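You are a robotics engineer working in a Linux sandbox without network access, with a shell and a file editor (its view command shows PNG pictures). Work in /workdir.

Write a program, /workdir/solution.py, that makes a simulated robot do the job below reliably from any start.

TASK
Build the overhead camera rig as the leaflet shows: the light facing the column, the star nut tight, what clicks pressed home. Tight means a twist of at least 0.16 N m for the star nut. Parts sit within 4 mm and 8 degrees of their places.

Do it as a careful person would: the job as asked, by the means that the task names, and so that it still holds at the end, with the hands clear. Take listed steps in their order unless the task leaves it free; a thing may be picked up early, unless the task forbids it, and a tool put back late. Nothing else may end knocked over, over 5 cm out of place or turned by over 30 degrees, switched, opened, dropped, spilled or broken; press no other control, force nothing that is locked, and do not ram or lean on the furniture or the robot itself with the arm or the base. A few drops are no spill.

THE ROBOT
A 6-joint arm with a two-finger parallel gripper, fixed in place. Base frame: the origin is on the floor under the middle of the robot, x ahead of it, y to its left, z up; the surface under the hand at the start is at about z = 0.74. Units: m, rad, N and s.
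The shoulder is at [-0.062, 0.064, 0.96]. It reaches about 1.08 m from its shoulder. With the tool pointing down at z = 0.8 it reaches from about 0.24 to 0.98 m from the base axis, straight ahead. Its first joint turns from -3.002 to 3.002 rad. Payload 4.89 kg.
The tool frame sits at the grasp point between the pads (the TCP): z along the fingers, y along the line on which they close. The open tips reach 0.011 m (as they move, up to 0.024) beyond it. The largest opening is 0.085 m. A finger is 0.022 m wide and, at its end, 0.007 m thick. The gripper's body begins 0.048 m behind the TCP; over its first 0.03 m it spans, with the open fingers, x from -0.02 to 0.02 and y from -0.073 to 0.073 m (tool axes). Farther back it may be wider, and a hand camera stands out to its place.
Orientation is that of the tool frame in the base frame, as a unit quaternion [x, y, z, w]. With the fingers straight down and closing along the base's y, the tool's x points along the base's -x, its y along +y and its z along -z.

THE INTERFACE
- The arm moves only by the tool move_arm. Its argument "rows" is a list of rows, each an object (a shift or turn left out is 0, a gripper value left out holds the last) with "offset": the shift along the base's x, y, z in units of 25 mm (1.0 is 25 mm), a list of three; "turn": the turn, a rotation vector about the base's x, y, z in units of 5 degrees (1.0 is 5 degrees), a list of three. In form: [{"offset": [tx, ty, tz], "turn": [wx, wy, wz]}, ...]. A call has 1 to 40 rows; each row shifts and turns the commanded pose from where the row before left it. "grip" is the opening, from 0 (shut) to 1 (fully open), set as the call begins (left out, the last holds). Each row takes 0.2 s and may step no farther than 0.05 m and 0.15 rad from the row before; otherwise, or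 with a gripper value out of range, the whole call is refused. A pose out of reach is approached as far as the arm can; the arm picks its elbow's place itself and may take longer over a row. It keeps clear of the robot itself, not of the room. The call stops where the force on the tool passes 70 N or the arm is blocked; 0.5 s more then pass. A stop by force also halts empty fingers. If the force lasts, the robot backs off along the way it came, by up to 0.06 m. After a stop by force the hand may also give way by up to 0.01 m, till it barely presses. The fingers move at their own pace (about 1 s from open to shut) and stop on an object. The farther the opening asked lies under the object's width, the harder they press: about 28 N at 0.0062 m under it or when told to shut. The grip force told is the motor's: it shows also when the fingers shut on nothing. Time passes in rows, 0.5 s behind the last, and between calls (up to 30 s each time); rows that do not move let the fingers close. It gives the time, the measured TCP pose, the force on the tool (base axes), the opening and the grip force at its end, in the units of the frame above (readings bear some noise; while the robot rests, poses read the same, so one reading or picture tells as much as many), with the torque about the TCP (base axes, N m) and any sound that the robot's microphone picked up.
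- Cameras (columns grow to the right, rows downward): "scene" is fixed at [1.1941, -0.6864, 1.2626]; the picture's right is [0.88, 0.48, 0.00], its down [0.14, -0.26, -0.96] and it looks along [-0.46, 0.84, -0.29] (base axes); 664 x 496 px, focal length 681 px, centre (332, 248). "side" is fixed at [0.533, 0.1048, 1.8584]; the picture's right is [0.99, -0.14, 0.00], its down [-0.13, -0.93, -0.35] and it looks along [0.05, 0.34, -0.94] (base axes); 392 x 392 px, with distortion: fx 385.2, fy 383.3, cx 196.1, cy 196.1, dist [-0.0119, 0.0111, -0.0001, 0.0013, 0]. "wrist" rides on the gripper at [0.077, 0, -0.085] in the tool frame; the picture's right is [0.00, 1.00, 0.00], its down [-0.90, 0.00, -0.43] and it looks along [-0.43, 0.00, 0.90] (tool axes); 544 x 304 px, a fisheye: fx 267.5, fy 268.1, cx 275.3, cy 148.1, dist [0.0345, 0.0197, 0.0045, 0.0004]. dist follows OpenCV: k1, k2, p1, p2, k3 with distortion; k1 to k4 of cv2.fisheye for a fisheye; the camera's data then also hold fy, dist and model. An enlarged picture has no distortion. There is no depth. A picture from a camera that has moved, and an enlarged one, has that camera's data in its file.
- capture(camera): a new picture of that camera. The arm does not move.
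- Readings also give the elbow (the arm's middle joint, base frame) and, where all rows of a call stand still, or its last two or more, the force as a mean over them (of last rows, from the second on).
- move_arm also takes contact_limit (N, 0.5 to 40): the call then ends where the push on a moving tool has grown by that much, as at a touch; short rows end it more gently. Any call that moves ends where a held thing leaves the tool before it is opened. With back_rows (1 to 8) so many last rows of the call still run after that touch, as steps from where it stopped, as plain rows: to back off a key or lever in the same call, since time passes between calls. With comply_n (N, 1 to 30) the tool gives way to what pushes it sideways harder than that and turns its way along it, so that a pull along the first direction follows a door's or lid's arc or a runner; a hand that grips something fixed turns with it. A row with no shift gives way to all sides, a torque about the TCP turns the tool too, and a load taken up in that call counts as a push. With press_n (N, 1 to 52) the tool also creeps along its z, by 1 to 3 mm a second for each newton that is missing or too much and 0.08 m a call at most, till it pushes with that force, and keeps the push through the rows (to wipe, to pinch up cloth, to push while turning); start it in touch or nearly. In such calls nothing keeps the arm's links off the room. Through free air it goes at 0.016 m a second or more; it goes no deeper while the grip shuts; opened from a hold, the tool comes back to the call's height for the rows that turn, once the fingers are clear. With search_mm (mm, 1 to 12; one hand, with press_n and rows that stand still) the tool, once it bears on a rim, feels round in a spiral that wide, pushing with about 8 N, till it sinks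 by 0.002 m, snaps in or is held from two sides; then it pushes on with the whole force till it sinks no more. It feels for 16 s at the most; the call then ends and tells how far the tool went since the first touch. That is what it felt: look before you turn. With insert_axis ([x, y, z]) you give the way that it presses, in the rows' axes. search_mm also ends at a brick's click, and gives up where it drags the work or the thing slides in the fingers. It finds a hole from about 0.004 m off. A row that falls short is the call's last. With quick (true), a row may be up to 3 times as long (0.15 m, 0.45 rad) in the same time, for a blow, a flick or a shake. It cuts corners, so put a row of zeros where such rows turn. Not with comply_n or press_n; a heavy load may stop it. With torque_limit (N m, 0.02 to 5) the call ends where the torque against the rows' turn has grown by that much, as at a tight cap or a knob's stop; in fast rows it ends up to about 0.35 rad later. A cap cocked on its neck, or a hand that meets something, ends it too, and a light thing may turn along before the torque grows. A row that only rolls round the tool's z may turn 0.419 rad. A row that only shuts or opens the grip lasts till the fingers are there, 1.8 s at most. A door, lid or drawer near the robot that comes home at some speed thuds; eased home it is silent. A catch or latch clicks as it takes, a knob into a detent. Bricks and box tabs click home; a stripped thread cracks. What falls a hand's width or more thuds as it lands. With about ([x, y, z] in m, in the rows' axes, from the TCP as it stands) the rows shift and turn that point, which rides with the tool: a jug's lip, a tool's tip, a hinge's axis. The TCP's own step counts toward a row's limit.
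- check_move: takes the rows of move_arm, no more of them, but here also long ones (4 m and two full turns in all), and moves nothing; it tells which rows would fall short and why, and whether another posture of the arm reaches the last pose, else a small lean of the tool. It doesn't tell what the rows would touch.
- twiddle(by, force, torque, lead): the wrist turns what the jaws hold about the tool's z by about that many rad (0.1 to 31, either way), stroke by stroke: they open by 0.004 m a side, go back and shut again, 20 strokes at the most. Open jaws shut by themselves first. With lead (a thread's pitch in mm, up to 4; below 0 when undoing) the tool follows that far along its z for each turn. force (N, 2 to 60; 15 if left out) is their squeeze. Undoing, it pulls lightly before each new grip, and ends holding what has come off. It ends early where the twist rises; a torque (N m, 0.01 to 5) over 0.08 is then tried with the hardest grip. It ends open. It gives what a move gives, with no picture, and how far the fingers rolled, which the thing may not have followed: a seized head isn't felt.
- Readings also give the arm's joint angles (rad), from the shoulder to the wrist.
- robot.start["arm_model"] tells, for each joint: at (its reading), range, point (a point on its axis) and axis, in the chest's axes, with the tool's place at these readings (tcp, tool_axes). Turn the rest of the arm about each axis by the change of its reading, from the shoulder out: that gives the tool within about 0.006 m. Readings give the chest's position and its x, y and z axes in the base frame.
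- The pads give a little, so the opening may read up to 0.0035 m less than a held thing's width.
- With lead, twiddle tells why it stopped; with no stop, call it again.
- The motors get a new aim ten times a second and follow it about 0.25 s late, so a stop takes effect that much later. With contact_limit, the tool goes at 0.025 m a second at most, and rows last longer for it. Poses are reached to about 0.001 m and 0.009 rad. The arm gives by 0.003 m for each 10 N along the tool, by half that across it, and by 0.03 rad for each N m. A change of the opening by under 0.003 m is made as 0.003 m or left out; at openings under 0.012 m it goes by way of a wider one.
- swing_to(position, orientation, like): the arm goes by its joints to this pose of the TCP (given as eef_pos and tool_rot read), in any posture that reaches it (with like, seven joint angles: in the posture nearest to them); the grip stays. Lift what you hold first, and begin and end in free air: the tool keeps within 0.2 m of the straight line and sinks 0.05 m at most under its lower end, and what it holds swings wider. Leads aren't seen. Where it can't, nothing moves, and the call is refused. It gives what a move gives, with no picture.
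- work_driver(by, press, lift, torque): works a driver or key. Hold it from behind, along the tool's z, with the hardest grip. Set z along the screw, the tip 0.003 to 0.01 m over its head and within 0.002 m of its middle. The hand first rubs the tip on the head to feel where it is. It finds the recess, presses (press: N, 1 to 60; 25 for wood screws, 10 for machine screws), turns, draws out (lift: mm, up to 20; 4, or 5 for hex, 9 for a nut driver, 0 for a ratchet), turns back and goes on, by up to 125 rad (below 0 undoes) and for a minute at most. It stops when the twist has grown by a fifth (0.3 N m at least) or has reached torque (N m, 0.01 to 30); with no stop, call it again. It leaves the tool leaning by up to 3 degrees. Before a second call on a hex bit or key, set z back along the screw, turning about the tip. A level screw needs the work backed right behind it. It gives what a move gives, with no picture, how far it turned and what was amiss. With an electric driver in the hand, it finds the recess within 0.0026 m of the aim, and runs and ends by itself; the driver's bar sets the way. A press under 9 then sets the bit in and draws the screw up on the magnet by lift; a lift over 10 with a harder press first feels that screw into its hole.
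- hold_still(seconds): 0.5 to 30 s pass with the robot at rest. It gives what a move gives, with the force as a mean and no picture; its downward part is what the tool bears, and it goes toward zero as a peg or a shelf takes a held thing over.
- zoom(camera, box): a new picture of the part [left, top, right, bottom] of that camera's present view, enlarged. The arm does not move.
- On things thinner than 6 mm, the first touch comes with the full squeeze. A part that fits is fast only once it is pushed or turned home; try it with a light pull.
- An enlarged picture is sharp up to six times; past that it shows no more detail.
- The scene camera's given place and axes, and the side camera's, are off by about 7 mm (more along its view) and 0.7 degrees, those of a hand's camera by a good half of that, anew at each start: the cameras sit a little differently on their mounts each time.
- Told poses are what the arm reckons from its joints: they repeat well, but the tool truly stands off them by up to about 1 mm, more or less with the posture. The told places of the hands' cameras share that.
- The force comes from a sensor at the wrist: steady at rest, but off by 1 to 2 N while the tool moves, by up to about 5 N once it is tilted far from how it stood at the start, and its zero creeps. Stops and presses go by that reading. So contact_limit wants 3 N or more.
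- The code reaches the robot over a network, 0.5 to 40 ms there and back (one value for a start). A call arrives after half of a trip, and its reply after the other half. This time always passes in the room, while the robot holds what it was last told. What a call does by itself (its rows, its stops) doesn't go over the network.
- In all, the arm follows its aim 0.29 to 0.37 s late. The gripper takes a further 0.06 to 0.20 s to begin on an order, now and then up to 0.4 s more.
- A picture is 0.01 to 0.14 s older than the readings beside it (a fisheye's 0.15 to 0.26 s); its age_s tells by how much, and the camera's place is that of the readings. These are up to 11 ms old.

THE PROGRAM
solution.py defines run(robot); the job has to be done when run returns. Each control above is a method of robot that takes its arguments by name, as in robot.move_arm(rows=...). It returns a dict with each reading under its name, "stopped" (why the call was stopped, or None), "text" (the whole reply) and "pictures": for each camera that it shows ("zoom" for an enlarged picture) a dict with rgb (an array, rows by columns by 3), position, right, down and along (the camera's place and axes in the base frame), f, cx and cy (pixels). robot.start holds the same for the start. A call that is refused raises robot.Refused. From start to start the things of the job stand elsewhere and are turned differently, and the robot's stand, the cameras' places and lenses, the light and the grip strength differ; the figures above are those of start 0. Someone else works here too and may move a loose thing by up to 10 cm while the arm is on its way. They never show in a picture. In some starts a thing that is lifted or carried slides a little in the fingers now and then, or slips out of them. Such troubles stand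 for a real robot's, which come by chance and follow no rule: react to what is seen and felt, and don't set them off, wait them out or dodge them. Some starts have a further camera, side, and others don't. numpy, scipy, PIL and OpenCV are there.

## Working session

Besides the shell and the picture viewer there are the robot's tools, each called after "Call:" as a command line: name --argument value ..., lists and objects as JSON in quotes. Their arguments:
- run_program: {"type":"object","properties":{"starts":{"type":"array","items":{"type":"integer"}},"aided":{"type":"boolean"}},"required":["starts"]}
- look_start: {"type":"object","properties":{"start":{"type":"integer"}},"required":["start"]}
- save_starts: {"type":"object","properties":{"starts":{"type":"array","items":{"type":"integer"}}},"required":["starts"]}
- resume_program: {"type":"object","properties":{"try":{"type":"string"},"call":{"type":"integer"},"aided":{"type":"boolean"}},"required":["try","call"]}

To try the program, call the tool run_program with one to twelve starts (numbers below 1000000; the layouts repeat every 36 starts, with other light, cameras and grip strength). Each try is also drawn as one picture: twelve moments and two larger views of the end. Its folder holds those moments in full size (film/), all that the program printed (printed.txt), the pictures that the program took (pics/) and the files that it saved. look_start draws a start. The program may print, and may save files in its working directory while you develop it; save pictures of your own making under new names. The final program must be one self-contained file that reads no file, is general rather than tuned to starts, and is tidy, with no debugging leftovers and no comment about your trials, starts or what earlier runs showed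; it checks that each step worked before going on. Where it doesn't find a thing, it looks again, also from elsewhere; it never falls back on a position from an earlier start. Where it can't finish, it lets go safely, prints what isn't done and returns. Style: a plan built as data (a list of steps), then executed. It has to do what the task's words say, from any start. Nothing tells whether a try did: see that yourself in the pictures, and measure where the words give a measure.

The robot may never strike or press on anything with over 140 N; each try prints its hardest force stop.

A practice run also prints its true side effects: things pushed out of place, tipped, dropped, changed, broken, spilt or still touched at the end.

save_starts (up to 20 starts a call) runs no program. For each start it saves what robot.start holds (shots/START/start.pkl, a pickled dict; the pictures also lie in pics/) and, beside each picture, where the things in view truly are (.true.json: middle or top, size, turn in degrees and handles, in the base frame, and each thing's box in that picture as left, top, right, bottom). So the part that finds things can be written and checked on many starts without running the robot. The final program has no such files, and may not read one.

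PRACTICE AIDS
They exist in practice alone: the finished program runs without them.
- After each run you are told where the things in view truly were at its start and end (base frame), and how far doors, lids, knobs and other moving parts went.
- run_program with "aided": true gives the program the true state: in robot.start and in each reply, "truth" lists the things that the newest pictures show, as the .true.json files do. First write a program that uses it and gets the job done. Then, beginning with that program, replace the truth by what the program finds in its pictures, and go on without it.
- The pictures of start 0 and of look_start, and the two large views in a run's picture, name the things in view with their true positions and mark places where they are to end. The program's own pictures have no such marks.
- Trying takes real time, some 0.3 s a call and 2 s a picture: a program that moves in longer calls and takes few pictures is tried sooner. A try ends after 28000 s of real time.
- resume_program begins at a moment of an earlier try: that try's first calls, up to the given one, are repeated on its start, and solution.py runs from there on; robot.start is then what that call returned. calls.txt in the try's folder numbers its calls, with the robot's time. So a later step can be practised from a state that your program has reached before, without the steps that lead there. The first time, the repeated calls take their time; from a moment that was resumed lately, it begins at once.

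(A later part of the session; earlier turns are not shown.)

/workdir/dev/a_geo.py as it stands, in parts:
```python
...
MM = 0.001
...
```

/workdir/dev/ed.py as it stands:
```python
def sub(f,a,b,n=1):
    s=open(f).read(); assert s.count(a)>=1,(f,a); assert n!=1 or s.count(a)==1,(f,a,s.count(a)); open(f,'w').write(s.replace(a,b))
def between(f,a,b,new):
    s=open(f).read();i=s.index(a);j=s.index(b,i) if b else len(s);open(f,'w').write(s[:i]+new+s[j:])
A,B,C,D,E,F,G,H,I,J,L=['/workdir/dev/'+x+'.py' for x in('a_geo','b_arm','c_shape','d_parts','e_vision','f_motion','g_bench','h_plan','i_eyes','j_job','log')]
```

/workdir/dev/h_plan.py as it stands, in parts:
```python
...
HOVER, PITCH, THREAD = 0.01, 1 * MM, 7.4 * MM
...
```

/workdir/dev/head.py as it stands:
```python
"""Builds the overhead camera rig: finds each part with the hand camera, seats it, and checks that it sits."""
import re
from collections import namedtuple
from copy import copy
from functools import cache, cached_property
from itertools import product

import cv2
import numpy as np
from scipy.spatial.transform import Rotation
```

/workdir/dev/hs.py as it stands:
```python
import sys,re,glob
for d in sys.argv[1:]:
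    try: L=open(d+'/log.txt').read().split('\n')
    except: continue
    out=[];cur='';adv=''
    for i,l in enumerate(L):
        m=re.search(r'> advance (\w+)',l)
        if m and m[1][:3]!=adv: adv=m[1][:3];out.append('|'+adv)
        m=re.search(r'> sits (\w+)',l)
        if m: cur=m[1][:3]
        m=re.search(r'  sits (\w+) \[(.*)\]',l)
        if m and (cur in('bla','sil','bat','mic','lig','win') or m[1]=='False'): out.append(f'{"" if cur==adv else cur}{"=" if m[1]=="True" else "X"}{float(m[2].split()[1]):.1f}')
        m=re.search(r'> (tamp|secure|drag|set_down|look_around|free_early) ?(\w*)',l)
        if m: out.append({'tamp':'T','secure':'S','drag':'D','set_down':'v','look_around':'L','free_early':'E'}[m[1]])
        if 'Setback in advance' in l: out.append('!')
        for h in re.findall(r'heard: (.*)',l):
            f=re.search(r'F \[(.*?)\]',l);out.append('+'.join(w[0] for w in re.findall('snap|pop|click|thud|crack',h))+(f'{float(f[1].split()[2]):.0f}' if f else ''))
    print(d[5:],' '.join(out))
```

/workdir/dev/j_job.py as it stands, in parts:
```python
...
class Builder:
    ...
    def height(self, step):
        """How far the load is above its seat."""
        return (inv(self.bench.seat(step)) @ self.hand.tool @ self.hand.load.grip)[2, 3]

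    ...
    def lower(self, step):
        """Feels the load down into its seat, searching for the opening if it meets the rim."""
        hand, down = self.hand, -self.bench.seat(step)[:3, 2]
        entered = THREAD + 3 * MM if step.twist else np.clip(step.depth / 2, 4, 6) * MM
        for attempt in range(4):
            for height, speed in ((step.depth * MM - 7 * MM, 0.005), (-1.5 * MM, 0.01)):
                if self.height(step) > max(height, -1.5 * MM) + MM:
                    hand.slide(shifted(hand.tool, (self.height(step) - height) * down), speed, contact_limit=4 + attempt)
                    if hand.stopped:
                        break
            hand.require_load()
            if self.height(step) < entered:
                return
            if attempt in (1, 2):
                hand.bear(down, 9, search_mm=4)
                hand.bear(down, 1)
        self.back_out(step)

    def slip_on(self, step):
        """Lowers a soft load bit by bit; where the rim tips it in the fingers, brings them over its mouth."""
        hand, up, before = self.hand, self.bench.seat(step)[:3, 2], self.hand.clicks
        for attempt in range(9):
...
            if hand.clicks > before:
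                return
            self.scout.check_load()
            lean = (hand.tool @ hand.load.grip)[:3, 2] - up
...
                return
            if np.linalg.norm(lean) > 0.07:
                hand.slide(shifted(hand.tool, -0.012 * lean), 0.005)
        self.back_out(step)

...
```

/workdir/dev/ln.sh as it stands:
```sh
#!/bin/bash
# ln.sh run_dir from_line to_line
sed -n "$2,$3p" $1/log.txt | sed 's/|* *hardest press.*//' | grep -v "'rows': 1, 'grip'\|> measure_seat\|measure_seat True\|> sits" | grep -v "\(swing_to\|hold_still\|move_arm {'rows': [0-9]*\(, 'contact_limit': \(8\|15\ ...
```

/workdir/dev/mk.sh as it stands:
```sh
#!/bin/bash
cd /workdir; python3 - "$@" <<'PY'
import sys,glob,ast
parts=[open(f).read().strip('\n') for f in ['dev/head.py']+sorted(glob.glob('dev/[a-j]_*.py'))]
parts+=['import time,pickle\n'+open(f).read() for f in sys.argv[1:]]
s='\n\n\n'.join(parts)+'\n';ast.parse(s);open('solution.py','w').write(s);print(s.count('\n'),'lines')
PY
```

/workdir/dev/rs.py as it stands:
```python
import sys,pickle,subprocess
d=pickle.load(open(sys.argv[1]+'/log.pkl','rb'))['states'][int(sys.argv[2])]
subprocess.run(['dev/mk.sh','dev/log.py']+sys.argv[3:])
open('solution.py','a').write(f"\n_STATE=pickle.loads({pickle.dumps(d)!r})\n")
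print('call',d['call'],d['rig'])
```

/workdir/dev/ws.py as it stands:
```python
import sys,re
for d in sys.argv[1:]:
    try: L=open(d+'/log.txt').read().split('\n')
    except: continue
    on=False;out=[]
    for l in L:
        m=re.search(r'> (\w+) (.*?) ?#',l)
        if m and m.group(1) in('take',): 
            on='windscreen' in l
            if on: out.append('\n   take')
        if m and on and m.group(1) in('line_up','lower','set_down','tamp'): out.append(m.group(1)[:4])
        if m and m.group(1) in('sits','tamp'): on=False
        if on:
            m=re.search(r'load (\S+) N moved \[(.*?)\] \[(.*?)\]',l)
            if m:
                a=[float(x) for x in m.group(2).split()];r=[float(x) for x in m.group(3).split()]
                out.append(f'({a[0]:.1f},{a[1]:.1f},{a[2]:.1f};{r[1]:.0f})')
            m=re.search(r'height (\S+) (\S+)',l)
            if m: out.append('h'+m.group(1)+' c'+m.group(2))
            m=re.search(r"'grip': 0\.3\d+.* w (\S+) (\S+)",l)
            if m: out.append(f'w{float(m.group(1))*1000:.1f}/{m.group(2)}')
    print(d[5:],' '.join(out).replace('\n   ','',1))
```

Call:
run_program --starts '[44,50,38,39,41,43,46,47]'

```text
start 44: the program ran to its end; ended at 1569 s after 821 calls; force stops 0; side effects: none; picture: runs/045_start44/film.png
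truly, at the start (base frame, m): slate stand middle [0.431, 0.426, 0.762], turned 140.0 degrees; red boom middle [0.236, 0.645, 0.775], turned -46.0 degrees; counterweight middle [0.217, 0.818, 0.759], turned -45.0 degrees; small camera middle [0.748, 0.338, 0.779], turned 104.0 degrees; black column middle [0.318, 0.791, 0.806], turned -46.0 degrees; silver column middle [0.387, 0.719, 0.798], turned -46.0 degrees; star nut middle [0.47, 0.587, 0.75], turned 85.0 degrees; battery pack middle [0.62, 0.449, 0.751], turned -58.0 degrees; microphone middle [0.701, 0.269, 0.759], turned 68.0 degrees; foam windscreen middle [0.647, 0.257, 0.768], turned -51.0 degrees; video light middle [0.815, 0.248, 0.758], turned 75.0 degrees; leaflet middle [0.593, 0.573, 1.05], turned -45.0 degrees; column board middle [0.295, 0.7, 0.748], turned -46.0 degrees
truly, at the end (base frame, m): slate stand middle [0.431, 0.426, 0.762], turned 140.0 degrees; red boom middle [0.477, 0.386, 0.945], turned 140.0 degrees; counterweight middle [0.553, 0.323, 0.948], turned -36.0 degrees; small camera middle [0.412, 0.442, 0.937], turned 140.0 degrees; black column middle [0.504, 0.365, 0.816], turned -130.0 degrees; silver column middle [0.504, 0.365, 0.904], turned -130.0 degrees; star nut middle [0.503, 0.365, 0.949], turned 88.0 degrees; battery pack middle [0.411, 0.442, 0.974], turned 140.0 degrees; microphone middle [0.459, 0.402, 0.961], turned -96.0 degrees; foam windscreen middle [0.458, 0.402, 0.992], turned -35.0 degrees; video light middle [0.324, 0.446, 0.801], turned 140.0 degrees; leaflet middle [0.593, 0.573, 1.05], turned -45.0 degrees; column board middle [0.295, 0.7, 0.748], turned -46.0 degrees
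setback: there is no free way
setback: the windscreen did not find its way in
cpu 168

start 50: the program ran to its end; ended at 1395 s after 717 calls; force stops 0; side effects: none; picture: runs/045_start50/film.png
truly, at the start (base frame, m): slate stand middle [0.593, 0.491, 0.762], turned -47.0 degrees; red boom middle [0.323, 0.875, 0.772], turned 31.0 degrees; counterweight middle [0.518, 0.67, 0.761], turned 88.0 degrees; small camera middle [0.742, 0.57, 0.771], turned -11.0 degrees; black column middle [0.437, 0.84, 0.806], turned -49.0 degrees; silver column middle [0.503, 0.765, 0.798], turned -49.0 degrees; star nut middle [0.372, 0.63, 0.758], turned -131.0 degrees; battery pack middle [0.94, 0.369, 0.759], turned -24.0 degrees; microphone middle [0.803, 0.205, 0.759], turned 6.0 degrees; foam windscreen middle [0.826, 0.37, 0.768], turned 167.0 degrees; video light middle [0.915, 0.229, 0.755], turned -45.0 degrees; wooden post middle [0.874, -0.164, 0.768], turned -45.0 degrees; dome nut middle [0.92, -0.118, 0.758], turned -45.0 degrees; lemon oil bottle middle [0.98, -0.058, 0.806], turned -45.0 degrees; wooden post middle [0.93, -0.22, 0.768], turned -45.0 degrees; dome nut middle [0.976, -0.174, 0.758], turned -45.0 degrees
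truly, at the end (base frame, m): slate stand middle [0.592, 0.49, 0.762], turned -46.0 degrees; red boom middle [0.55, 0.535, 0.945], turned -45.0 degrees; counterweight middle [0.481, 0.604, 0.948], turned 90.0 degrees; small camera middle [0.611, 0.474, 0.937], turned -43.0 degrees; black column middle [0.526, 0.559, 0.816], turned -136.0 degrees; silver column middle [0.526, 0.559, 0.904], turned -45.0 degrees; star nut middle [0.526, 0.559, 0.949], turned -96.0 degrees; battery pack middle [0.611, 0.473, 0.974], turned -43.0 degrees; microphone middle [0.567, 0.517, 0.961], turned -150.0 degrees; foam windscreen middle [0.568, 0.517, 0.992], turned -179.0 degrees; video light middle [0.698, 0.46, 0.801], turned -46.0 degrees; camera board middle [0.828, 0.318, 0.748], turned -45.0 degrees; lemon oil bottle middle [0.98, -0.058, 0.806], turned -45.0 degrees; chilli oil bottle middle [1.04, 0.002, 0.806], turned -45.0 degrees; dome nut middle [0.92, -0.118, 0.758], turned -45.0 degrees
setback: the hand was stopped: stopped in row 6: the held thing left the tool; the commanded pose is now the measured one
cpu 143

start 38: the program ran to its end; ended at 1451 s after 788 calls; force stops 0; side effects: none; picture: runs/045_start38/film.png
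truly, at the start (base frame, m): slate stand middle [0.536, 0.476, 0.762], turned -40.0 degrees; red boom middle [0.197, 0.728, 0.775], turned 151.0 degrees; counterweight middle [0.389, 0.745, 0.762], turned 13.0 degrees; small camera middle [0.631, 0.178, 0.779], turned -34.0 degrees; black column middle [0.339, 0.758, 0.806], turned -45.0 degrees; silver column middle [0.409, 0.687, 0.798], turned -45.0 degrees; star nut middle [0.314, 0.825, 0.758], turned -30.0 degrees; battery pack middle [0.691, 0.255, 0.759], turned -43.0 degrees; microphone middle [0.481, 0.29, 0.751], turned -62.0 degrees; foam windscreen middle [0.824, 0.067, 0.758], turned -97.0 degrees; video light middle [0.861, 0.22, 0.759], turned 44.0 degrees; column board middle [0.317, 0.666, 0.748], turned -45.0 degrees; gas cartridge middle [-0.148, 0.724, 0.774], turned -45.0 degrees; leaflet middle [0.628, 0.538, 1.05], turned -45.0 degrees; cartridge rest middle [-0.146, 0.727, 0.748], turned -45.0 degrees
truly, at the end (base frame, m): slate stand middle [0.503, 0.455, 0.762], turned -52.0 degrees; red boom middle [0.466, 0.503, 0.945], turned -50.0 degrees; counterweight middle [0.403, 0.579, 0.948], turned -20.0 degrees; small camera middle [0.52, 0.437, 0.937], turned 130.0 degrees; black column middle [0.444, 0.529, 0.816], turned -51.0 degrees; silver column middle [0.444, 0.529, 0.904], turned -50.0 degrees; star nut middle [0.444, 0.529, 0.949], turned 15.0 degrees; battery pack middle [0.521, 0.436, 0.975], turned -51.0 degrees; microphone middle [0.481, 0.484, 0.961], turned -134.0 degrees; foam windscreen middle [0.482, 0.484, 0.992], turned -57.0 degrees; video light middle [0.605, 0.414, 0.801], turned -51.0 degrees; column board middle [0.317, 0.666, 0.748], turned -45.0 degrees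; gas cartridge middle [-0.148, 0.724, 0.774], turned -45.0 degrees
setback: the battery has left the fingers
cpu 158

start 39: the program ran to its end; ended at 1381 s after 737 calls; force stops 0; side effects: none; picture: runs/045_start39/film.png
truly, at the start (base frame, m): slate stand middle [0.571, 0.489, 0.762], turned -41.0 degrees; red boom middle [0.231, 0.67, 0.775], turned -39.0 degrees; counterweight middle [0.394, 0.634, 0.762], turned -26.0 degrees; small camera middle [0.97, 0.172, 0.762], turned -135.0 degrees; black column middle [0.372, 0.769, 0.806], turned -47.0 degrees; silver column middle [0.44, 0.696, 0.798], turned -47.0 degrees; star nut middle [0.327, 0.791, 0.758], turned 71.0 degrees; battery pack middle [0.516, 0.334, 0.751], turned 129.0 degrees; microphone middle [0.735, 0.173, 0.759], turned 76.0 degrees; foam windscreen middle [0.851, 0.384, 0.76], turned 111.0 degrees; video light middle [0.651, 0.287, 0.758], turned 57.0 degrees; camera board middle [0.761, 0.246, 0.748], turned -45.0 degrees; leaflet middle [0.664, 0.573, 1.05], turned -45.0 degrees
truly, at the end (base frame, m): slate stand middle [0.543, 0.466, 0.762], turned -43.0 degrees; red boom middle [0.499, 0.508, 0.945], turned -43.0 degrees; counterweight middle [0.427, 0.575, 0.948], turned -31.0 degrees; small camera middle [0.561, 0.449, 0.937], turned -43.0 degrees; black column middle [0.474, 0.531, 0.816], turned -42.0 degrees; silver column middle [0.474, 0.531, 0.904], turned -42.0 degrees; star nut middle [0.474, 0.531, 0.949], turned 87.0 degrees; battery pack middle [0.562, 0.448, 0.974], turned 137.0 degrees; microphone middle [0.516, 0.491, 0.961], turned -150.0 degrees; foam windscreen middle [0.517, 0.49, 0.992], turned 144.0 degrees; video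 light middle [0.65, 0.441, 0.8], turned -43.0 degrees; column board middle [0.347, 0.678, 0.748], turned -47.0 degrees; gas cartridge middle [-0.113, 0.759, 0.774], turned -45.0 degrees
cpu 136

start 41: the program ran to its end; ended at 1490 s after 795 calls; force stops 0; side effects: none; picture: runs/045_start41/film.png
truly, at the start (base frame, m): slate stand middle [0.583, 0.422, 0.762], turned 51.0 degrees; red boom middle [0.34, 0.555, 0.775], turned -43.0 degrees; counterweight middle [0.355, 0.678, 0.762], turned -1.0 degrees; small camera middle [0.715, 0.199, 0.779], turned 147.0 degrees; black column middle [0.412, 0.706, 0.806], turned -43.0 degrees; silver column middle [0.486, 0.638, 0.798], turned -43.0 degrees; star nut middle [0.514, 0.691, 0.75], turned 15.0 degrees; battery pack middle [0.897, 0.144, 0.759], turned 143.0 degrees; microphone middle [0.8, 0.099, 0.759], turned 174.0 degrees; foam windscreen middle [0.719, 0.298, 0.76], turned 25.0 degrees; video light middle [0.916, 0.242, 0.758], turned 165.0 degrees; leaflet middle [0.734, 0.503, 1.05], turned -45.0 degrees; camera board middle [0.86, 0.188, 0.748], turned -50.0 degrees
truly, at the end (base frame, m): slate stand middle [0.606, 0.392, 0.762], turned 64.0 degrees; red boom middle [0.578, 0.338, 0.945], turned 65.0 degrees; counterweight middle [0.537, 0.248, 0.948], turned -34.0 degrees; small camera middle [0.614, 0.415, 0.937], turned -115.0 degrees; black column middle [0.564, 0.307, 0.816], turned -115.0 degrees; silver column middle [0.564, 0.307, 0.904], turned -115.0 degrees; star nut middle [0.564, 0.307, 0.949], turned -45.0 degrees; battery pack middle [0.614, 0.416, 0.974], turned -115.0 degrees; microphone middle [0.588, 0.36, 0.961], turned -38.0 degrees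; foam windscreen middle [0.588, 0.36, 0.992], turned 28.0 degrees; video light middle [0.599, 0.499, 0.801], turned 64.0 degrees; leaflet middle [0.734, 0.503, 1.05], turned -45.0 degrees; column board middle [0.395, 0.614, 0.748], turned -43.0 degrees
setback: the light did not find its way in
cpu 163

start 43: the program ran to its end; ended at 1471 s after 784 calls; force stops 0; side effects: none; picture: runs/045_start43/film.png
truly, at the start (base frame, m): slate stand middle [0.534, 0.553, 0.762], turned -127.0 degrees; red boom middle [0.184, 0.871, 0.772], turned -128.0 degrees; counterweight middle [0.454, 0.693, 0.754], turned -169.0 degrees; small camera middle [0.857, 0.194, 0.762], turned -16.0 degrees; black column middle [0.319, 0.872, 0.806], turned -45.0 degrees; silver column middle [0.39, 0.801, 0.798], turned -45.0 degrees; star nut middle [0.414, 0.865, 0.75], turned 123.0 degrees; battery pack middle [0.735, 0.371, 0.759], turned -39.0 degrees; microphone middle [0.674, 0.309, 0.759], turned -97.0 degrees; foam windscreen middle [0.899, 0.305, 0.76], turned 107.0 degrees; video light middle [0.756, 0.323, 0.758], turned 161.0 degrees
truly, at the end (base frame, m): slate stand middle [0.504, 0.508, 0.762], turned -135.0 degrees; red boom middle [0.548, 0.551, 0.945], turned -134.0 degrees; counterweight middle [0.617, 0.622, 0.948], turned -89.0 degrees; small camera middle [0.488, 0.489, 0.937], turned -136.0 degrees; black column middle [0.572, 0.575, 0.816], turned -134.0 degrees; silver column middle [0.571, 0.575, 0.904], turned -44.0 degrees; star nut middle [0.571, 0.575, 0.949], turned 53.0 degrees; battery pack middle [0.488, 0.489, 0.974], turned 44.0 degrees; microphone middle [0.531, 0.534, 0.961], turned -42.0 degrees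; foam windscreen middle [0.531, 0.533, 0.992], turned 137.0 degrees; video light middle [0.476, 0.402, 0.8], turned -135.0 degrees; camera board middle [0.731, 0.369, 0.748], turned -45.0 degrees; lemon oil bottle middle [0.874, -0.022, 0.806], turned -45.0 degrees; chilli oil bottle middle [0.934, 0.038, 0.806], turned -45.0 degrees; dome nut middle [0.814, -0.082, 0.758], turned -45.0 degrees
cpu 158

start 46: the program ran to its end; ended at 1507 s after 825 calls; force stops 0; side effects: none; picture: runs/045_start46/film.png
truly, at the start (base frame, m): slate stand middle [0.591, 0.402, 0.762], turned -41.0 degrees; red boom middle [0.321, 0.524, 0.775], turned -47.0 degrees; counterweight middle [0.411, 0.381, 0.754], turned 56.0 degrees; small camera middle [0.498, 0.284, 0.771], turned -4.0 degrees; black column middle [0.354, 0.695, 0.806], turned -45.0 degrees; silver column middle [0.425, 0.624, 0.798], turned -45.0 degrees; star nut middle [0.371, 0.765, 0.75], turned 67.0 degrees; battery pack middle [0.879, 0.264, 0.751], turned 45.0 degrees; microphone middle [0.673, 0.153, 0.759], turned -68.0 degrees; foam windscreen middle [0.951, 0.213, 0.76], turned -20.0 degrees; video light middle [0.837, 0.103, 0.76], turned -45.0 degrees; leaflet middle [0.664, 0.503, 1.05], turned -45.0 degrees; column board middle [0.333, 0.603, 0.748], turned -45.0 degrees
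truly, at the end (base frame, m): slate stand middle [0.557, 0.381, 0.762], turned -53.0 degrees; red boom middle [0.521, 0.43, 0.945], turned -51.0 degrees; counterweight middle [0.459, 0.507, 0.948], turned 93.0 degrees; small camera middle [0.575, 0.364, 0.937], turned 128.0 degrees; black column middle [0.499, 0.457, 0.816], turned -51.0 degrees; silver column middle [0.499, 0.457, 0.904], turned -51.0 degrees; star nut middle [0.499, 0.457, 0.949], turned 16.0 degrees; battery pack middle [0.575, 0.363, 0.974], turned 128.0 degrees; microphone middle [0.536, 0.412, 0.961], turned -118.0 degrees; foam windscreen middle [0.537, 0.411, 0.992], turned 2.0 degrees; video light middle [0.658, 0.34, 0.802], turned -53.0 degrees; leaflet middle [0.664, 0.503, 1.05], turned -45.0 degrees; column board middle [0.333, 0.603, 0.748], turned -45.0 degrees
setback: the star nut has moved
setback: the battery has left the fingers
setback: the hand was stopped: stopped in row 6: the held thing left the tool; the commanded pose is now the measured one
cpu 177

start 47: the program ran to its end; ended at 1214 s after 668 calls; force stops 0; side effects: none; picture: runs/045_start47/film.png
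truly, at the start (base frame, m): slate stand middle [0.598, 0.477, 0.762], turned -53.0 degrees; red boom middle [0.269, 0.605, 0.775], turned -33.0 degrees; counterweight middle [0.277, 0.756, 0.762], turned -93.0 degrees; small camera middle [0.519, 0.332, 0.771], turned 23.0 degrees; black column middle [0.372, 0.771, 0.806], turned -45.0 degrees; silver column middle [0.443, 0.7, 0.798], turned -45.0 degrees; star nut middle [0.397, 0.471, 0.75], turned 163.0 degrees; battery pack middle [0.844, 0.132, 0.756], turned -14.0 degrees; microphone middle [0.876, 0.359, 0.751], turned 145.0 degrees; foam windscreen middle [0.785, 0.083, 0.765], turned 121.0 degrees; video light middle [0.59, 0.242, 0.759], turned 133.0 degrees; camera board middle [0.759, 0.241, 0.748], turned -47.0 degrees
truly, at the end (base frame, m): slate stand middle [0.589, 0.469, 0.762], turned -58.0 degrees; red boom middle [0.556, 0.521, 0.945], turned -58.0 degrees; counterweight middle [0.503, 0.604, 0.948], turned -67.0 degrees; small camera middle [0.602, 0.448, 0.937], turned 122.0 degrees; black column middle [0.538, 0.549, 0.816], turned -57.0 degrees; silver column middle [0.538, 0.549, 0.904], turned -57.0 degrees; star nut middle [0.538, 0.549, 0.949], turned -169.0 degrees; battery pack middle [0.602, 0.448, 0.975], turned -58.0 degrees; microphone middle [0.569, 0.5, 0.961], turned -146.0 degrees; foam windscreen middle [0.57, 0.5, 0.992], turned 168.0 degrees; video light middle [0.686, 0.418, 0.801], turned -58.0 degrees; camera board middle [0.759, 0.241, 0.748], turned -47.0 degrees; lemon oil bottle middle [0.909, -0.128, 0.806], turned -45.0 degrees; chilli oil bottle middle [0.969, -0.068, 0.806], turned -45.0 degrees; dome nut middle [0.849, -0.188, 0.758], turned -45.0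 degrees
cpu 133
```

```bash
cd /workdir; python3 dev/hs.py runs/045_*; python3 dev/ws.py runs/045_* | cut -c1-420
```

```text
045_start38 |bla s15 =1.3 |sil s17 =0.8 |boo |sta v p-0 s0 p-0 S s18 |cou |cam |bat t-0 ! L =1.6 T s28 =0.5 |mic s16 =0.8 |win T s1 =1.4 |lig v s10 =0.9 bat=0.5 win=-0.3
045_start39 |bla s18 =0.8 |sil s19 =0.2 |boo |sta v p1 s1 p1 S s15 |cou |cam v |bat p9 s+s18 =0.1 |mic s20 =0.4 |win T s1 =0.5 |lig v s15 =0.2 bat=0.6 win=-0.6
045_start41 |bla s16 =0.7 |sil s21 =-0.5 |boo |sta v p1 s1 p0 S s13 |cou |cam |bat s21 =0.1 |mic s+p15 s26 =0.8 |win T s1 =0.5 |lig v v ! v s21 =0.9 bat=0.1 win=0.1
045_start43 |bla s17 =0.9 |sil s21 =-0.1 |boo |sta v p0 s0 p1 S s21 p-3 s16 p4 T s13 |cou |cam v |bat s+p16 s19 =0.2 |mic s16 =1.0 |win T s10 =-0.1 |lig v s15 =0.6 bat=0.3 win=0.5
045_start44 |bla E v E v s17 =0.8 |sil s16 =0.5 |boo |sta p-0 s-0 p-0 S s17 |cou |cam |bat ! v p10 s11 s19 =0.1 |mic s18 =0.6 |win ! v T s0 =1.0 |lig v s14 =0.4 bat=1.3 win=0.4
045_start46 |bla v v s16 =1.4 |sil s16 =0.7 |boo |sta ! v p0 s-1 p0 S s14 |cou |cam |bat t-1 ! L s15 =0.4 |mic ! L s17 =1.0 |win T s-0 =0.2 |lig s6 =2.1 bat=0.2 win=-0.3
045_start47 |bla s14 =0.6 |sil s17 =0.3 |boo |sta p-0 S s20 |cou |cam |bat s24 =0.3 |mic v s12 =1.4 |win T s5 =0.4 |lig s16 =0.5 bat=-0.0 win=-0.2
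045_start50 |bla s18 =1.0 |sil s16 =0.0 |boo |sta p-1 s-1 p-1 S s14 |cou |cam |bat s18 =0.5 |mic s16 =1.1 |win T s-0 =-0.1 |lig v ! L s10 =0.8 bat=-0.7 win=-2.0
045_start38 take w34.8/0.7 (-0.1,-0.6,-0.6;-1) (0.2,-0.3,-0.2;-0) line (-0.7,0.3,-0.3;0) (0.1,0.1,0.2;0) (-0.5,0.0,-0.4;-3) (-0.2,0.1,0.0;-0) (-0.8,-0.1,-0.2;-0) (-0.9,0.5,0.1;4) h1.3 c0 tamp
045_start39 take w32.7/2.7 (2.3,0.3,-1.6;-1) (-1.7,0.0,1.2;0) line (0.6,-0.4,0.3;-0) (-0.1,-0.2,-0.3;1) (0.2,0.1,0.1;1) (-1.3,0.2,0.6;-8) (0.2,-0.1,-0.6;6) h0.1 c0 tamp
045_start41 take w32.3/3.3 (0.3,0.3,-1.0;-0) (0.4,0.0,-0.1;0) line (-0.1,-0.3,0.4;-0) (-0.0,-0.2,-0.3;-0) (0.1,0.2,0.0;0) (0.1,0.2,0.1;-0) (0.2,-0.3,-0.0;-0) h0.3 c0 tamp
045_start43 take w32.5/1.8 (0.5,0.7,-0.7;-0) (-0.6,-0.1,0.3;0) line (0.3,1.0,-0.5;-1) (-0.2,-0.2,0.2;0) (-0.1,-0.0,-0.3;-2) (0.1,-0.2,0.2;-0) (-0.0,0.1,-0.1;1) h-0.4 c0 tamp
045_start44 take w32.8/9.4 w30.4/6.1 (-1.5,1.2,0.9;2) (-0.6,0.3,0.6;-2) line (-0.1,-0.0,0.2;0) (-0.2,0.1,-0.2;-0) (0.5,-0.2,0.1;-0) (0.1,0.0,-0.2;-0) (0.1,-0.1,-0.2;-1) (0.0,0.1,-0.5;-1) (-0.1,0.1,-0.2;-1) (0.1,-0.1,-0.2;-0) (0.0,-0.0,0.0;-0) (0.0,0.5,-0.8;-1) set_ (0.5,-0.2,0.0;-0) 
   take w33.6/5.6 (-0.9,-0.8,0.2;1) (-0.2,-0.2,0.1;1) line (0.7,-0.1,-0.4;-1) (-0.1,0.3,-0.0;0) (-0.1,-0.1,-0.1;0) (0.4,0.0,0.0;0) (-0.2,-0.1,-0.1;0) h0.4 c0 tamp
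045_start46 take w32.8/2.6 (-0.5,0.1,-0.5;0) (0.4,0.4,-0.0;-0) line (-0.3,-0.3,0.2;0) (-0.0,0.1,0.0;0) (0.2,-0.1,-0.3;0) (0.0,0.0,0.4;-0) (-0.4,-0.1,-0.4;0) h0.9 c0 tamp
045_start47 take w32.5/2.6 (-0.3,-0.1,0.6;1) (-0.3,0.1,-0.3;0) line (0.5,-0.3,0.6;-0) (0.0,-0.2,0.2;-0) (0.0,-0.1,-0.4;0) (-0.1,-0.1,0.4;-1) (0.1,0.2,0.1;0) h0.3 c0 tamp
045_start50 take w32.4/3.2 (-0.4,0.3,0.4;1) (-0.6,0.2,0.2;-2) line (0.6,0.2,-0.4;-1) (-0.3,-0.3,0.1;-0) (0.1,-0.1,0.1;0) (0.1,-0.3,-0.0;-0) (0.1,0.4,-0.1;-1) h0.4 c0 tamp
```

```bash
cd /workdir; n=$(grep -n "> slip_on" runs/045_start44/log.txt | head -1 | cut -d: -f1); sed -n "$((n-22)),$((n+32))p" runs/045_start44/log.txt | grep -v "fit " | sed 's/|* *hardest press.*//' | sed "s/move_arm //; s/  */ /g; s/\[ /[/g; s/'//g; s/ M \[[^]]*\]//" | cut -c1-130; echo; n=$(grep -n "> line_up light" runs/045_start46/log.txt | tail -1 | cut -d: -f1); W=150 dev/ln.sh runs/045_start46 $n $((n+28))
```

```text
1171.9 transfer windscreen 0.41 w 0.036000000000000004 z [0. 0. -1.] at [0. 0. 31.77] stop None
1171.9 > take windscreen #584
1174.8 #585 {rows: 1, grip: 0.588} [630.9 192.4 815.2] F [-0.4 2.7 1.7] w 0.0504 0.1 
1182.0 #590 {rows: 1} [647.2 257.8 818.5] F [-0.2 0.4 0.1] w 0.0504 0.0 
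1184.7 #591 {rows: 10, contact_limit: 6} [648. 258. 779.7] F [0.3 0.2 0.1] w 0.0504 0.1 
1186.9 #592 {rows: 1, grip: 0.365} [648.8 257.1 779.6] F [-0.7 0.1 0.7] w 0.0328 9.4 stopped in row 1: the held thing left the too
1193.2 #598 {rows: 1, grip: 0.494} [648.5 257.1 779.4] F [0. 0.1 -0.3] w 0.0424 0.1 
1194.7 #599 {rows: 1, grip: 0.365} [648.5 257.2 779.5] F [0.1 0.2 -0.1] w 0.0304 6.1 
1197.8 load -0.4 N moved [-1.52 1.21 0.9 ] [0.62 2.21 -16.06]
1200.1 #604 {rows: 6, contact_limit: 15} [648.5 257.3 804.2] F [0.2 0.3 -0.6] w 0.0304 5.9 
1201.1 load 0.2 N moved [-0.62 0.28 0.63] [-0.43 -1.95 0.15]
1201.1 > line_up windscreen #606
1212.0 #610 {rows: 3, contact_limit: 8} [458.2 404.5 1033.7] F [-0.2 0.2 -0.4] w 0.0304 6.4 
1213.0 load -0.2 N moved [-0.11 -0.04 0.21] [-0.33 0.1 0.03]
1214.3 #613 {rows: 1} [457.8 405.9 1026.9] F [0.2 0.1 -0.2] w 0.0304 5.9 
1215.2 #614 {rows: 1} [457.7 405.8 1028. ] F [0. -0.1 -0.2] w 0.0304 6.1 
1215.2 > slip_on windscreen #614
1217.1 #615 {rows: 6, contact_limit: 5} [457.9 405.4 1021.2] F [-0.1 -0.6 -0.3] w 0.0304 6.0 
1218.2 load -0.2 N moved [-0.16 0.09 -0.22] [-0.17 -0.17 -0.08]
1220.2 #618 {rows: 6, contact_limit: 5} [458. 405.3 1019.1] F [0.3 -0.6 0.8] w 0.0304 6.6 stopped in row 6: the force on the tool 
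1221.3 load -1.3 N moved [0.5 -0.21 0.14] [-0.05 -0.01 -0.03]
1223.2 #621 {rows: 6, contact_limit: 5} [458. 405.5 1019. ] F [0.2 -0.7 1.1] w 0.0304 6.4 stopped in row 5: the force on the tool 
1224.2 load -1.2 N moved [0.08 0. -0.16] [-0.02 -0.39 -0.03]
1226.0 #624 {rows: 6, contact_limit: 5} [458.1 405.7 1018.8] F [0.8 -0.6 1.4] w 0.0304 6.2 stopped in row 5: the force on the tool
1227.1 load -1.4 N moved [0.1 -0.05 -0.16] [-0.13 -0.59 0.01]
1229.0 #627 {rows: 6, contact_limit: 5} [458.1 405.9 1018.4] F [0.6 -0.1 0.5] w 0.0304 6.8 stopped in row 5: the force on the tool
1230.0 load -0.8 N moved [0.01 0.06 -0.46] [0.13 -0.7 -0.09]
1231.7 #630 {rows: 6, contact_limit: 5} [458.2 405.9 1018.3] F [0.6 -0.3 0.5] w 0.0304 6.2 stopped in row 4: the force on the tool
1232.8 load -0.9 N moved [-0.15 0.09 -0.2 ] [0.18 -0.6 0.03]
1234.5 #633 {rows: 6, contact_limit: 5} [458.1 405.7 1018.3] F [0. -0.6 1. ] w 0.0304 6.2 stopped in row 4: the force on the tool 
1235.5 load -1.0 N moved [0.09 -0.05 -0.22] [-0.17 -0.07 -0.05]
1237.4 #636 {rows: 6, contact_limit: 5} [458.1 405.9 1018.1] F [0.5 -0.4 0.5] w 0.0304 6.6 stopped in row 4: the force on the tool
1238.4 load -0.9 N moved [0.02 -0.01 0.04] [-0.04 -0.36 0.15]
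1240.2 #639 {rows: 6, contact_limit: 5} [458.2 405.8 1017.8] F [0.5 -0.4 0.2] w 0.0304 6.8 stopped in row 5: the force on the tool
1241.3 load -0.4 N moved [0.04 0.54 -0.76] [0.08 -0.77 0.01]
1242.9 #642 {rows: 3} [458. 405.1 1032.2] F [0.1 -0.3 -0.7] w 0.0304 6.1 
1242.9 ! Setback in slip_on the windscreen did not find its way in
1242.9 ! Setback in advance the windscreen did not find its way in
1242.9 = state 11 call 642
1244.0 > set_down #643

1434.7 > line_up light #788
1445 fit 157 light [155] q=0.84 n=115 moved [0 0 0.] [-0 -0 -0.] at [658.66 339.94 827.25] tilt 0.5
1445 load -1.1 N moved [0.69 0.69 0.02] [0 -0.27 0.04]
1445 fit 158 stand [155] q=0.67 n=95 moved [-0.2 -0.06 0.73] [-0.07 -0.05 0.03] at [557.19 381.86 762.99] tilt 0.1
1447 > lower light #795
1449.3 #796 {11,cl: 4} [666.4 328.9 840.7] F [1.2 -2.7 -1.3] w 0.0561 29 STOP9 
1450.9 #797 {5,cl: 5} [666 328.7 837.6] F [0.1 -3.3 -0.1] w 0.0561 27.9 STOP5 
1459.2 #798 {4,press_n: 9.0,search_mm: 4} [667 330 831.4] F [0.4 -1.6 1.] w 0.0561 28.8 stopped in row 4: it sank and bears again,or is held from two 
1460.7 #799 {4,press_n: 1.0} [667 329.8 831.4] F [0.7 -1.3 0.9] w 0.0561 28.1 
1461.8 #800 {4,cl: 6} [667 329.8 831.4] F [0.5 -1.8 -0.8] w 0.0561 29 STOP3 
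1461.8 height 4.7 0 0
1461.8 > press light #800
1463.2 #801 {4,press_n: 6.0} [667.1 329.7 831.4] F [0.9 -2.6 6.3] w 0.0561 28.7 
1464.7 #802 {4,press_n: 10.0} [667.2 329.6 831.3] F [0.2 -2.6 9.5] w 0.0561 28.3 
1466.1 #803 {4,press_n: 14.0} [667.1 329.5 828.3] F [0.5 -2.3 5.5] w 0.0561 28.7 heard: snap
1468.4 #804 {8,press_n: 1.0} [666.9 329.6 828.3] F [1.1 -2.9 0.] w 0.0561 28.2 
1468.4 height 1.6 1 0
1481.7 fit 159 stand [156,157] q=0.62 n=248 moved [-0 0 -0.] [-0 0 0.] at [556.15 382.05 762.2] tilt 0.2
1481.7 follow stand True [-1.03 0.19 -0.8]
1481.7 fit 160 light [156,157] q=0.90 n=262 moved [-0.19 0.59 2.09] [-1.45 -0.34 -0.69] at [657.49 340.87 802.76] tilt 1.6
1481.7 light vote 0.4
1481.7 sits True [0.5 2.1 1.49 0.69]
```

```bash
cd /workdir; n=$(grep -n "> line_up light" runs/045_start41/log.txt | head -1 | cut -d: -f1); W=150 dev/ln.sh runs/045_start41 $((n-8)) $((n+28)); grep -n "fit .* windscreen" runs/045_start39/log.txt | cut -c1-60
```

```text
1285.8 fit 132 light [124,125,126] q=0.88 n=437 moved [1.52 0.6 0.57] [0.05 -0.14 -0.04] at [748.64 303.61 783.67] tilt 0.0
1285.8 fit 133 light [126] q=0.83 n=103 moved [0.08 -0.07 0.26] [-0.07 -0.05 -0.] at [748.72 303.53 783.94] tilt 0.1
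1294.4 fit 134 light [127] q=0.76 n=39 moved [0 0 0.] [-0 0 0.] at [748.8 304.29 809.09] tilt 1.0
1294.4 load 0.9 N moved [0.42 0.74 0.11] [0.53 0.8 0.4]
1294.4 > line_up light #698
1316.3 fit 135 light [128] q=0.69 n=39 moved [0 0.01 -0.] [-0 0 0.] at [599.7 500.75 826.56] tilt 1.4
1316.3 load -3 N moved [1.31 -0.47 1.59] [-0.49 1.19 -0.13]
1316.3 fit 136 stand [128] q=0.60 n=73 moved [-0.66 0.22 -0.17] [-0.02 -0.02 -0.09] at [605.92 391.54 762.36] tilt 0.2
1318.2 > lower light #707
1320.3 #708 {10,cl: 4} [591.5 504.5 844.] F [-1.4 -0.4 4.4] w 0.02 38.8 STOP8 
1321.8 #709 {6,cl: 5} [591.2 504.3 844.1] F [-1.4 -0.3 4.1] w 0.02 38.6 STOP5 
1325.3 #710 {4,press_n: 9.0,search_mm: 4} [592.3 504.4 835.4] F [-1.4 -0.6 3.8] w 0.02 38.5 stopped in row 4: it sank and bears again,or is held from 
1326.7 #711 {4,press_n: 1.0} [592.6 504.1 836.5] F [-1.5 -0.4 2.3] w 0.02 38.4 
1328 #712 {5,cl: 6} [592.5 504.1 836.3] F [-1.8 -0.2 3.3] w 0.02 38.7 STOP4 
1335.6 #713 {4,press_n: 9.0,search_mm: 4} [591.9 502.1 834.8] F [-1.3 0 4.1] w 0.02 39 stopped in row 4: it sank and bears again,or is held from two s
1337 #714 {4,press_n: 1.0} [591.8 502.1 835.9] F [-1.4 0 1.7] w 0.02 38.8 
1338.3 #715 {4,cl: 7} [591.7 502.2 835.8] F [-1.7 0.4 2.9] w 0.02 39.3 STOP4 
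1339.7 ! Setback in lower the light did not find its way in
1339.7 ! Setback in advance the light did not find its way in
1339.7 = state 14 call 716
1340.7 > set_down #717
1349 fit 137 light [129] q=0.70 n=39 moved [-0 -0 -0.] [0 0 0.] at [364.21 619.93 814.59] tilt 0.5
1349 load -2.3 N moved [-0.14 0.06 -0.03] [0.12 -0.32 -0.06]
1354 #725 {15,cl: 3} [355.7 619.2 820.8] F [-2.3 -1 2.8] w 0.02 38.8 STOP11 
526:1114.5   fit 108 windscreen [106, 107] q=0.55 n=278 move
527:1114.5   fit 109 windscreen [106, 107] q=0.51 n=278 move
531:1128.3   fit 110 windscreen [106, 107, 108] q=0.55 n=406
532:1128.3   fit 111 windscreen [108] q=0.59 n=128 moved [-0
536:1136.6   fit 112 windscreen [109] q=0.54 n=67 moved [ 0.
539:1140.0   fit 113 windscreen [110] q=0.55 n=88 moved [-0.
544:1153.7   fit 114 windscreen [111] q=0.49 n=88 moved [-0.
551:1158.8   fit 116 windscreen [112] q=0.49 n=89 moved [-0.
554:1162.2   fit 117 windscreen [113] q=0.41 n=89 moved [-0.
557:1165.6   fit 118 windscreen [114] q=0.47 n=72 moved [ 0.
561:1169.8   fit 119 windscreen [115] q=0.54 n=89 moved [ 0.
578:1201.1   fit 121 windscreen [116, 117] q=0.56 n=333 move
678:1374.9   fit 144 windscreen [134, 135, 136] q=0.47 n=508
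```

```bash
cd /workdir/dev; python3 - <<'E'
from ed import *
sub(J,"""        entered = THREAD + 3 * MM if step.twist else np.clip(step.depth / 2, 4, 6) * MM
        for attempt in range(4):
""","""        for attempt in range(4):
            entered = THREAD + 3 * MM if step.twist else np.clip(step.depth / 2, 4, 6 + attempt * step.clicks) * MM
""")
sub(J,"""            if self.height(step) < attempt * MM and np.linalg.norm(lean) < 0.15:
                return
""","""            if self.height(step) < min(2 * attempt, step.depth - 5) * MM and np.linalg.norm(lean) < 0.15:
                return
""")
E
cd ..; sed -n '/def slip_on/,/back_out/p' dev/j_job.py; cat > dev/bias.py <<'E'

SQUASH=7.5*MM
E
python3 dev/rs.py runs/038_start45 10 dev/bias.py
```

```text
    def slip_on(self, step):
        """Lowers a soft load bit by bit; where the rim tips it in the fingers, brings them over its mouth."""
        hand, up, before = self.hand, self.bench.seat(step)[:3, 2], self.hand.clicks
        for attempt in range(9):
            hand.slide(shifted(hand.tool, -min(self.height(step) + MM, 6.5 * MM) * up), 0.006, contact_limit=5)
            if hand.clicks > before:
                return
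            self.scout.check_load()
            lean = (hand.tool @ hand.load.grip)[:3, 2] - up
            if self.height(step) < min(2 * attempt, step.depth - 5) * MM and np.linalg.norm(lean) < 0.15:
                return
            if np.linalg.norm(lean) > 0.07:
                hand.slide(shifted(hand.tool, -0.012 * lean), 0.005)
        self.back_out(step)
2534 lines
call 539 ['stand', 'black column', 'silver column', 'boom', 'star nut', 'counterweight', 'camera', 'battery', 'microphone']
```

Call:
resume_program --try "038_start45" --call 539

```text
start 45: the program ran to its end; ended at 1272 s after 144 calls; force stops 0; side effects: none; picture: runs/046_start45/film.png
truly, at the start (base frame, m): slate stand middle [0.677, 0.489, 0.762], turned -51.0 degrees; red boom middle [0.337, 0.605, 0.775], turned -47.0 degrees; counterweight middle [0.356, 0.823, 0.758], turned -78.0 degrees; small camera middle [1.015, 0.239, 0.779], turned 96.0 degrees; black column middle [0.421, 0.75, 0.806], turned -47.0 degrees; silver column middle [0.488, 0.677, 0.798], turned -47.0 degrees; star nut middle [0.486, 0.791, 0.75], turned -44.0 degrees; battery pack middle [0.754, 0.171, 0.757], turned 107.0 degrees; microphone middle [0.932, 0.316, 0.759], turned -14.0 degrees; foam windscreen middle [0.828, 0.131, 0.768], turned -137.0 degrees; video light middle [0.971, 0.144, 0.753], turned -44.0 degrees; column board middle [0.396, 0.659, 0.748], turned -47.0 degrees
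truly, at the end (base frame, m): slate stand middle [0.656, 0.475, 0.762], turned -60.0 degrees; red boom middle [0.626, 0.528, 0.945], turned -60.0 degrees; counterweight middle [0.577, 0.613, 0.948], turned -96.0 degrees; small camera middle [0.668, 0.453, 0.937], turned 120.0 degrees; black column middle [0.609, 0.557, 0.816], turned -149.0 degrees; silver column middle [0.609, 0.557, 0.904], turned -59.0 degrees; star nut middle [0.609, 0.557, 0.949], turned -52.0 degrees; battery pack middle [0.669, 0.452, 0.975], turned 120.0 degrees; microphone middle [0.638, 0.507, 0.961], turned -170.0 degrees; foam windscreen middle [0.638, 0.506, 0.992], turned -102.0 degrees; video light middle [0.751, 0.419, 0.801], turned -60.0 degrees; camera board middle [0.861, 0.246, 0.748], turned -44.0 degrees; leaflet middle [0.734, 0.574, 1.05], turned -45.0 degrees
cpu 19
```

```bash
cd /workdir; grep -n "BIAS\|load \|height\|heard\|Setback\|> tamp\|> take\|= state\|'contact_limit': [45]\|'grip': 0.[345]\|sits " runs/046_start45/log.txt | sed 's/|* *hardest press.*//' | sed "s/move_arm //; s/  */ /g; s/\[ /[/g; s/'//g; s/ M \[[^]]*\]//" | cut -c1-130 | head -50
```

```text
1:1051.7 = state 0 call 540
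13:1075.2 > take windscreen #553
14:1077.8 #554 {rows: 1, grip: 0.588} [806.3 139.5 816.1] F [-1.1 0.2 1. ] w 0.0505 0.1 
19:1088.5 #561 {rows: 1, grip: 0.335} [828.9 132.3 780. ] F [-0.9 -0.2 1.9] w 0.0304 5.9 
21:1091.5 load -0.9 N moved [-1.48 0.9 0.72] [0.94 -1.14 -30.46]
24:1094.8 load -0.2 N moved [0.2 0.2 0.18] [-0.31 0.94 -0.07]
28:1103.8 load -0.5 N moved [-0.37 0.21 0.07] [-0.14 0.06 -0.07]
33:1107.9 #576 {rows: 6, contact_limit: 5} [638.1 505.2 1021.2] F [-0.8 0.4 1.3] w 0.0304 6.6 
35:1108.9 load -0.3 N moved [-0.06 -0.19 -0.04] [-0.25 0.14 -0.02]
36:1110.9 #579 {rows: 6, contact_limit: 5} [638.4 505.2 1019.4] F [-0.4 1.3 2.3] w 0.0304 6.5 stopped in row 6: the force on the t
38:1111.9 load -1.4 N moved [0.1 -0.29 0.13] [0.06 -0.06 0.04]
39:1113.7 #582 {rows: 6, contact_limit: 5} [638.2 505.1 1019.4] F [-0.6 1.4 2.2] w 0.0304 6.7 stopped in row 5: the force on the t
41:1114.7 load -1.2 N moved [-0.06 -0.03 0.04] [-0.07 0.01 -0.06]
42:1116.5 #585 {rows: 6, contact_limit: 5} [638.3 505.1 1019.3] F [-0.7 1.5 2.3] w 0.0304 6.3 stopped in row 5: the force on the t
44:1117.5 load -1.2 N moved [0. 0.03 0.03] [-0.07 0.11 -0.03]
45:1119.2 #588 {rows: 6, contact_limit: 5} [638.1 505.1 1019.4] F [-0.4 1.3 2.1] w 0.0304 6.8 stopped in row 5: the force on the t
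47:1120.3 load -1.0 N moved [0.08 -0.03 -0.01] [-0.03 0.03 0.01]
48:1122.1 #591 {rows: 6, contact_limit: 5} [638.2 505.1 1019.3] F [-0.7 1.6 1.8] w 0.0304 6.9 stopped in row 5: the force on the t
50:1123.1 load -1.0 N moved [-0.06 0.02 -0.03] [-0.07 -0.04 0.08]
51:1124.9 #594 {rows: 6, contact_limit: 5} [638.2 505.1 1019.3] F [-0.7 1.6 2. ] w 0.0304 6.0 stopped in row 5: the force on the t
53:1125.9 load -0.9 N moved [-0.05 -0.04 0.03] [0.1 -0.02 -0.05]
54:1127.7 #597 {rows: 6, contact_limit: 5} [638. 505.1 1019.4] F [-0.6 1.1 1.7] w 0.0304 6.8 stopped in row 5: the force on the to
56:1128.7 load -0.8 N moved [0.1 -0.03 -0.04] [-0.02 -0.06 -0.01]
57:1130.5 #600 {rows: 6, contact_limit: 5} [638.2 505.1 1019.3] F [-0.6 1.3 2. ] w 0.0304 6.5 stopped in row 5: the force on the t
59:1131.5 load -0.8 N moved [-0.12 -0.02 0.02] [-0.12 0.12 0.01]
60:1131.5 height 14.9 0 0
61:1133.1 #603 {rows: 1, grip: 0.588} [638.2 505.1 1019.4] F [-0.7 0.7 0.6] w 0.0502 0.0 
63:1134.6 > tamp windscreen #604
66:1142.9 #608 {rows: 15, contact_limit: 4} [639.7 503.7 1046.5] F [-1.2 1.1 1. ] w 0.0 23.2 
68:1145.9 #610 {rows: 4, press_n: 10.0} [640.2 503.2 1036. ] F [-1. -1. 8.2] w 0.0 23.2 heard: snap
72:1162.6 > sits windscreen #620
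77:1162.6 sits True [0.31 0.06 0.33 0. ]
78:1162.6 = state 1 call 620
89:1191.8 > take light #635
98:1205.8 load 0.7 N moved [0.48 -0.7 -0.06] [0.17 0.11 0.06]
102:1215.1 load -0.6 N moved [0.65 1.19 -1.05] [0.03 -0.02 -0.03]
107:1219.2 #653 {rows: 10, contact_limit: 4} [757.4 409.2 839.7] F [-2.9 -1.4 1.6] w 0.0559 28.2 stopped in row 7: the force on th
108:1220.5 #654 {rows: 5, contact_limit: 5} [757.4 408.7 839.3] F [-2.4 -1.8 1. ] w 0.0559 27.9 stopped in row 4: the force on the
112:1226.5 height 5.3 0 0
117:1232.5 #661 {rows: 4, press_n: 18.0} [758. 407.1 826.5] F [-3.2 -1.2 8.8] w 0.0559 28.7 heard: snap
119:1234.8 height 0.9 1 0
123:1248.3 > sits light #672
128:1248.3 sits True [0.32 0.87 0.27 0.28]
129:1248.3 = state 2 call 672
131:1265.9 > sits counterweight #682
135:1265.9 sits True [0.19 0.22 0.49 0. ]
136:1265.9 > sits battery #682
141:1265.9 sits True [0.27 1.08 0.19 0.53]
142:1265.9 > sits windscreen #682
147:1265.9 sits True [0.48 -0.19 0.36 0. ]
```

```bash
cd /workdir/dev; python3 - <<'E'
from ed import *
sub(J,"min(2 * attempt, step.depth - 5) * MM","min(2.5 * attempt, step.depth - 4.5) * MM")
sub(J,'''        """Lowers a soft load bit by bit; where the rim tips it in the fingers, brings them over its mouth."""
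''','''        """Lowers a soft load bit by bit, as far as it goes while squeezed; where the rim tips it, moves over its mouth."""
''')
E
cd ..; dev/mk.sh dev/log.py; awk 'length>130' dev/[a-j]_*.py
```

```text
2528 lines
```

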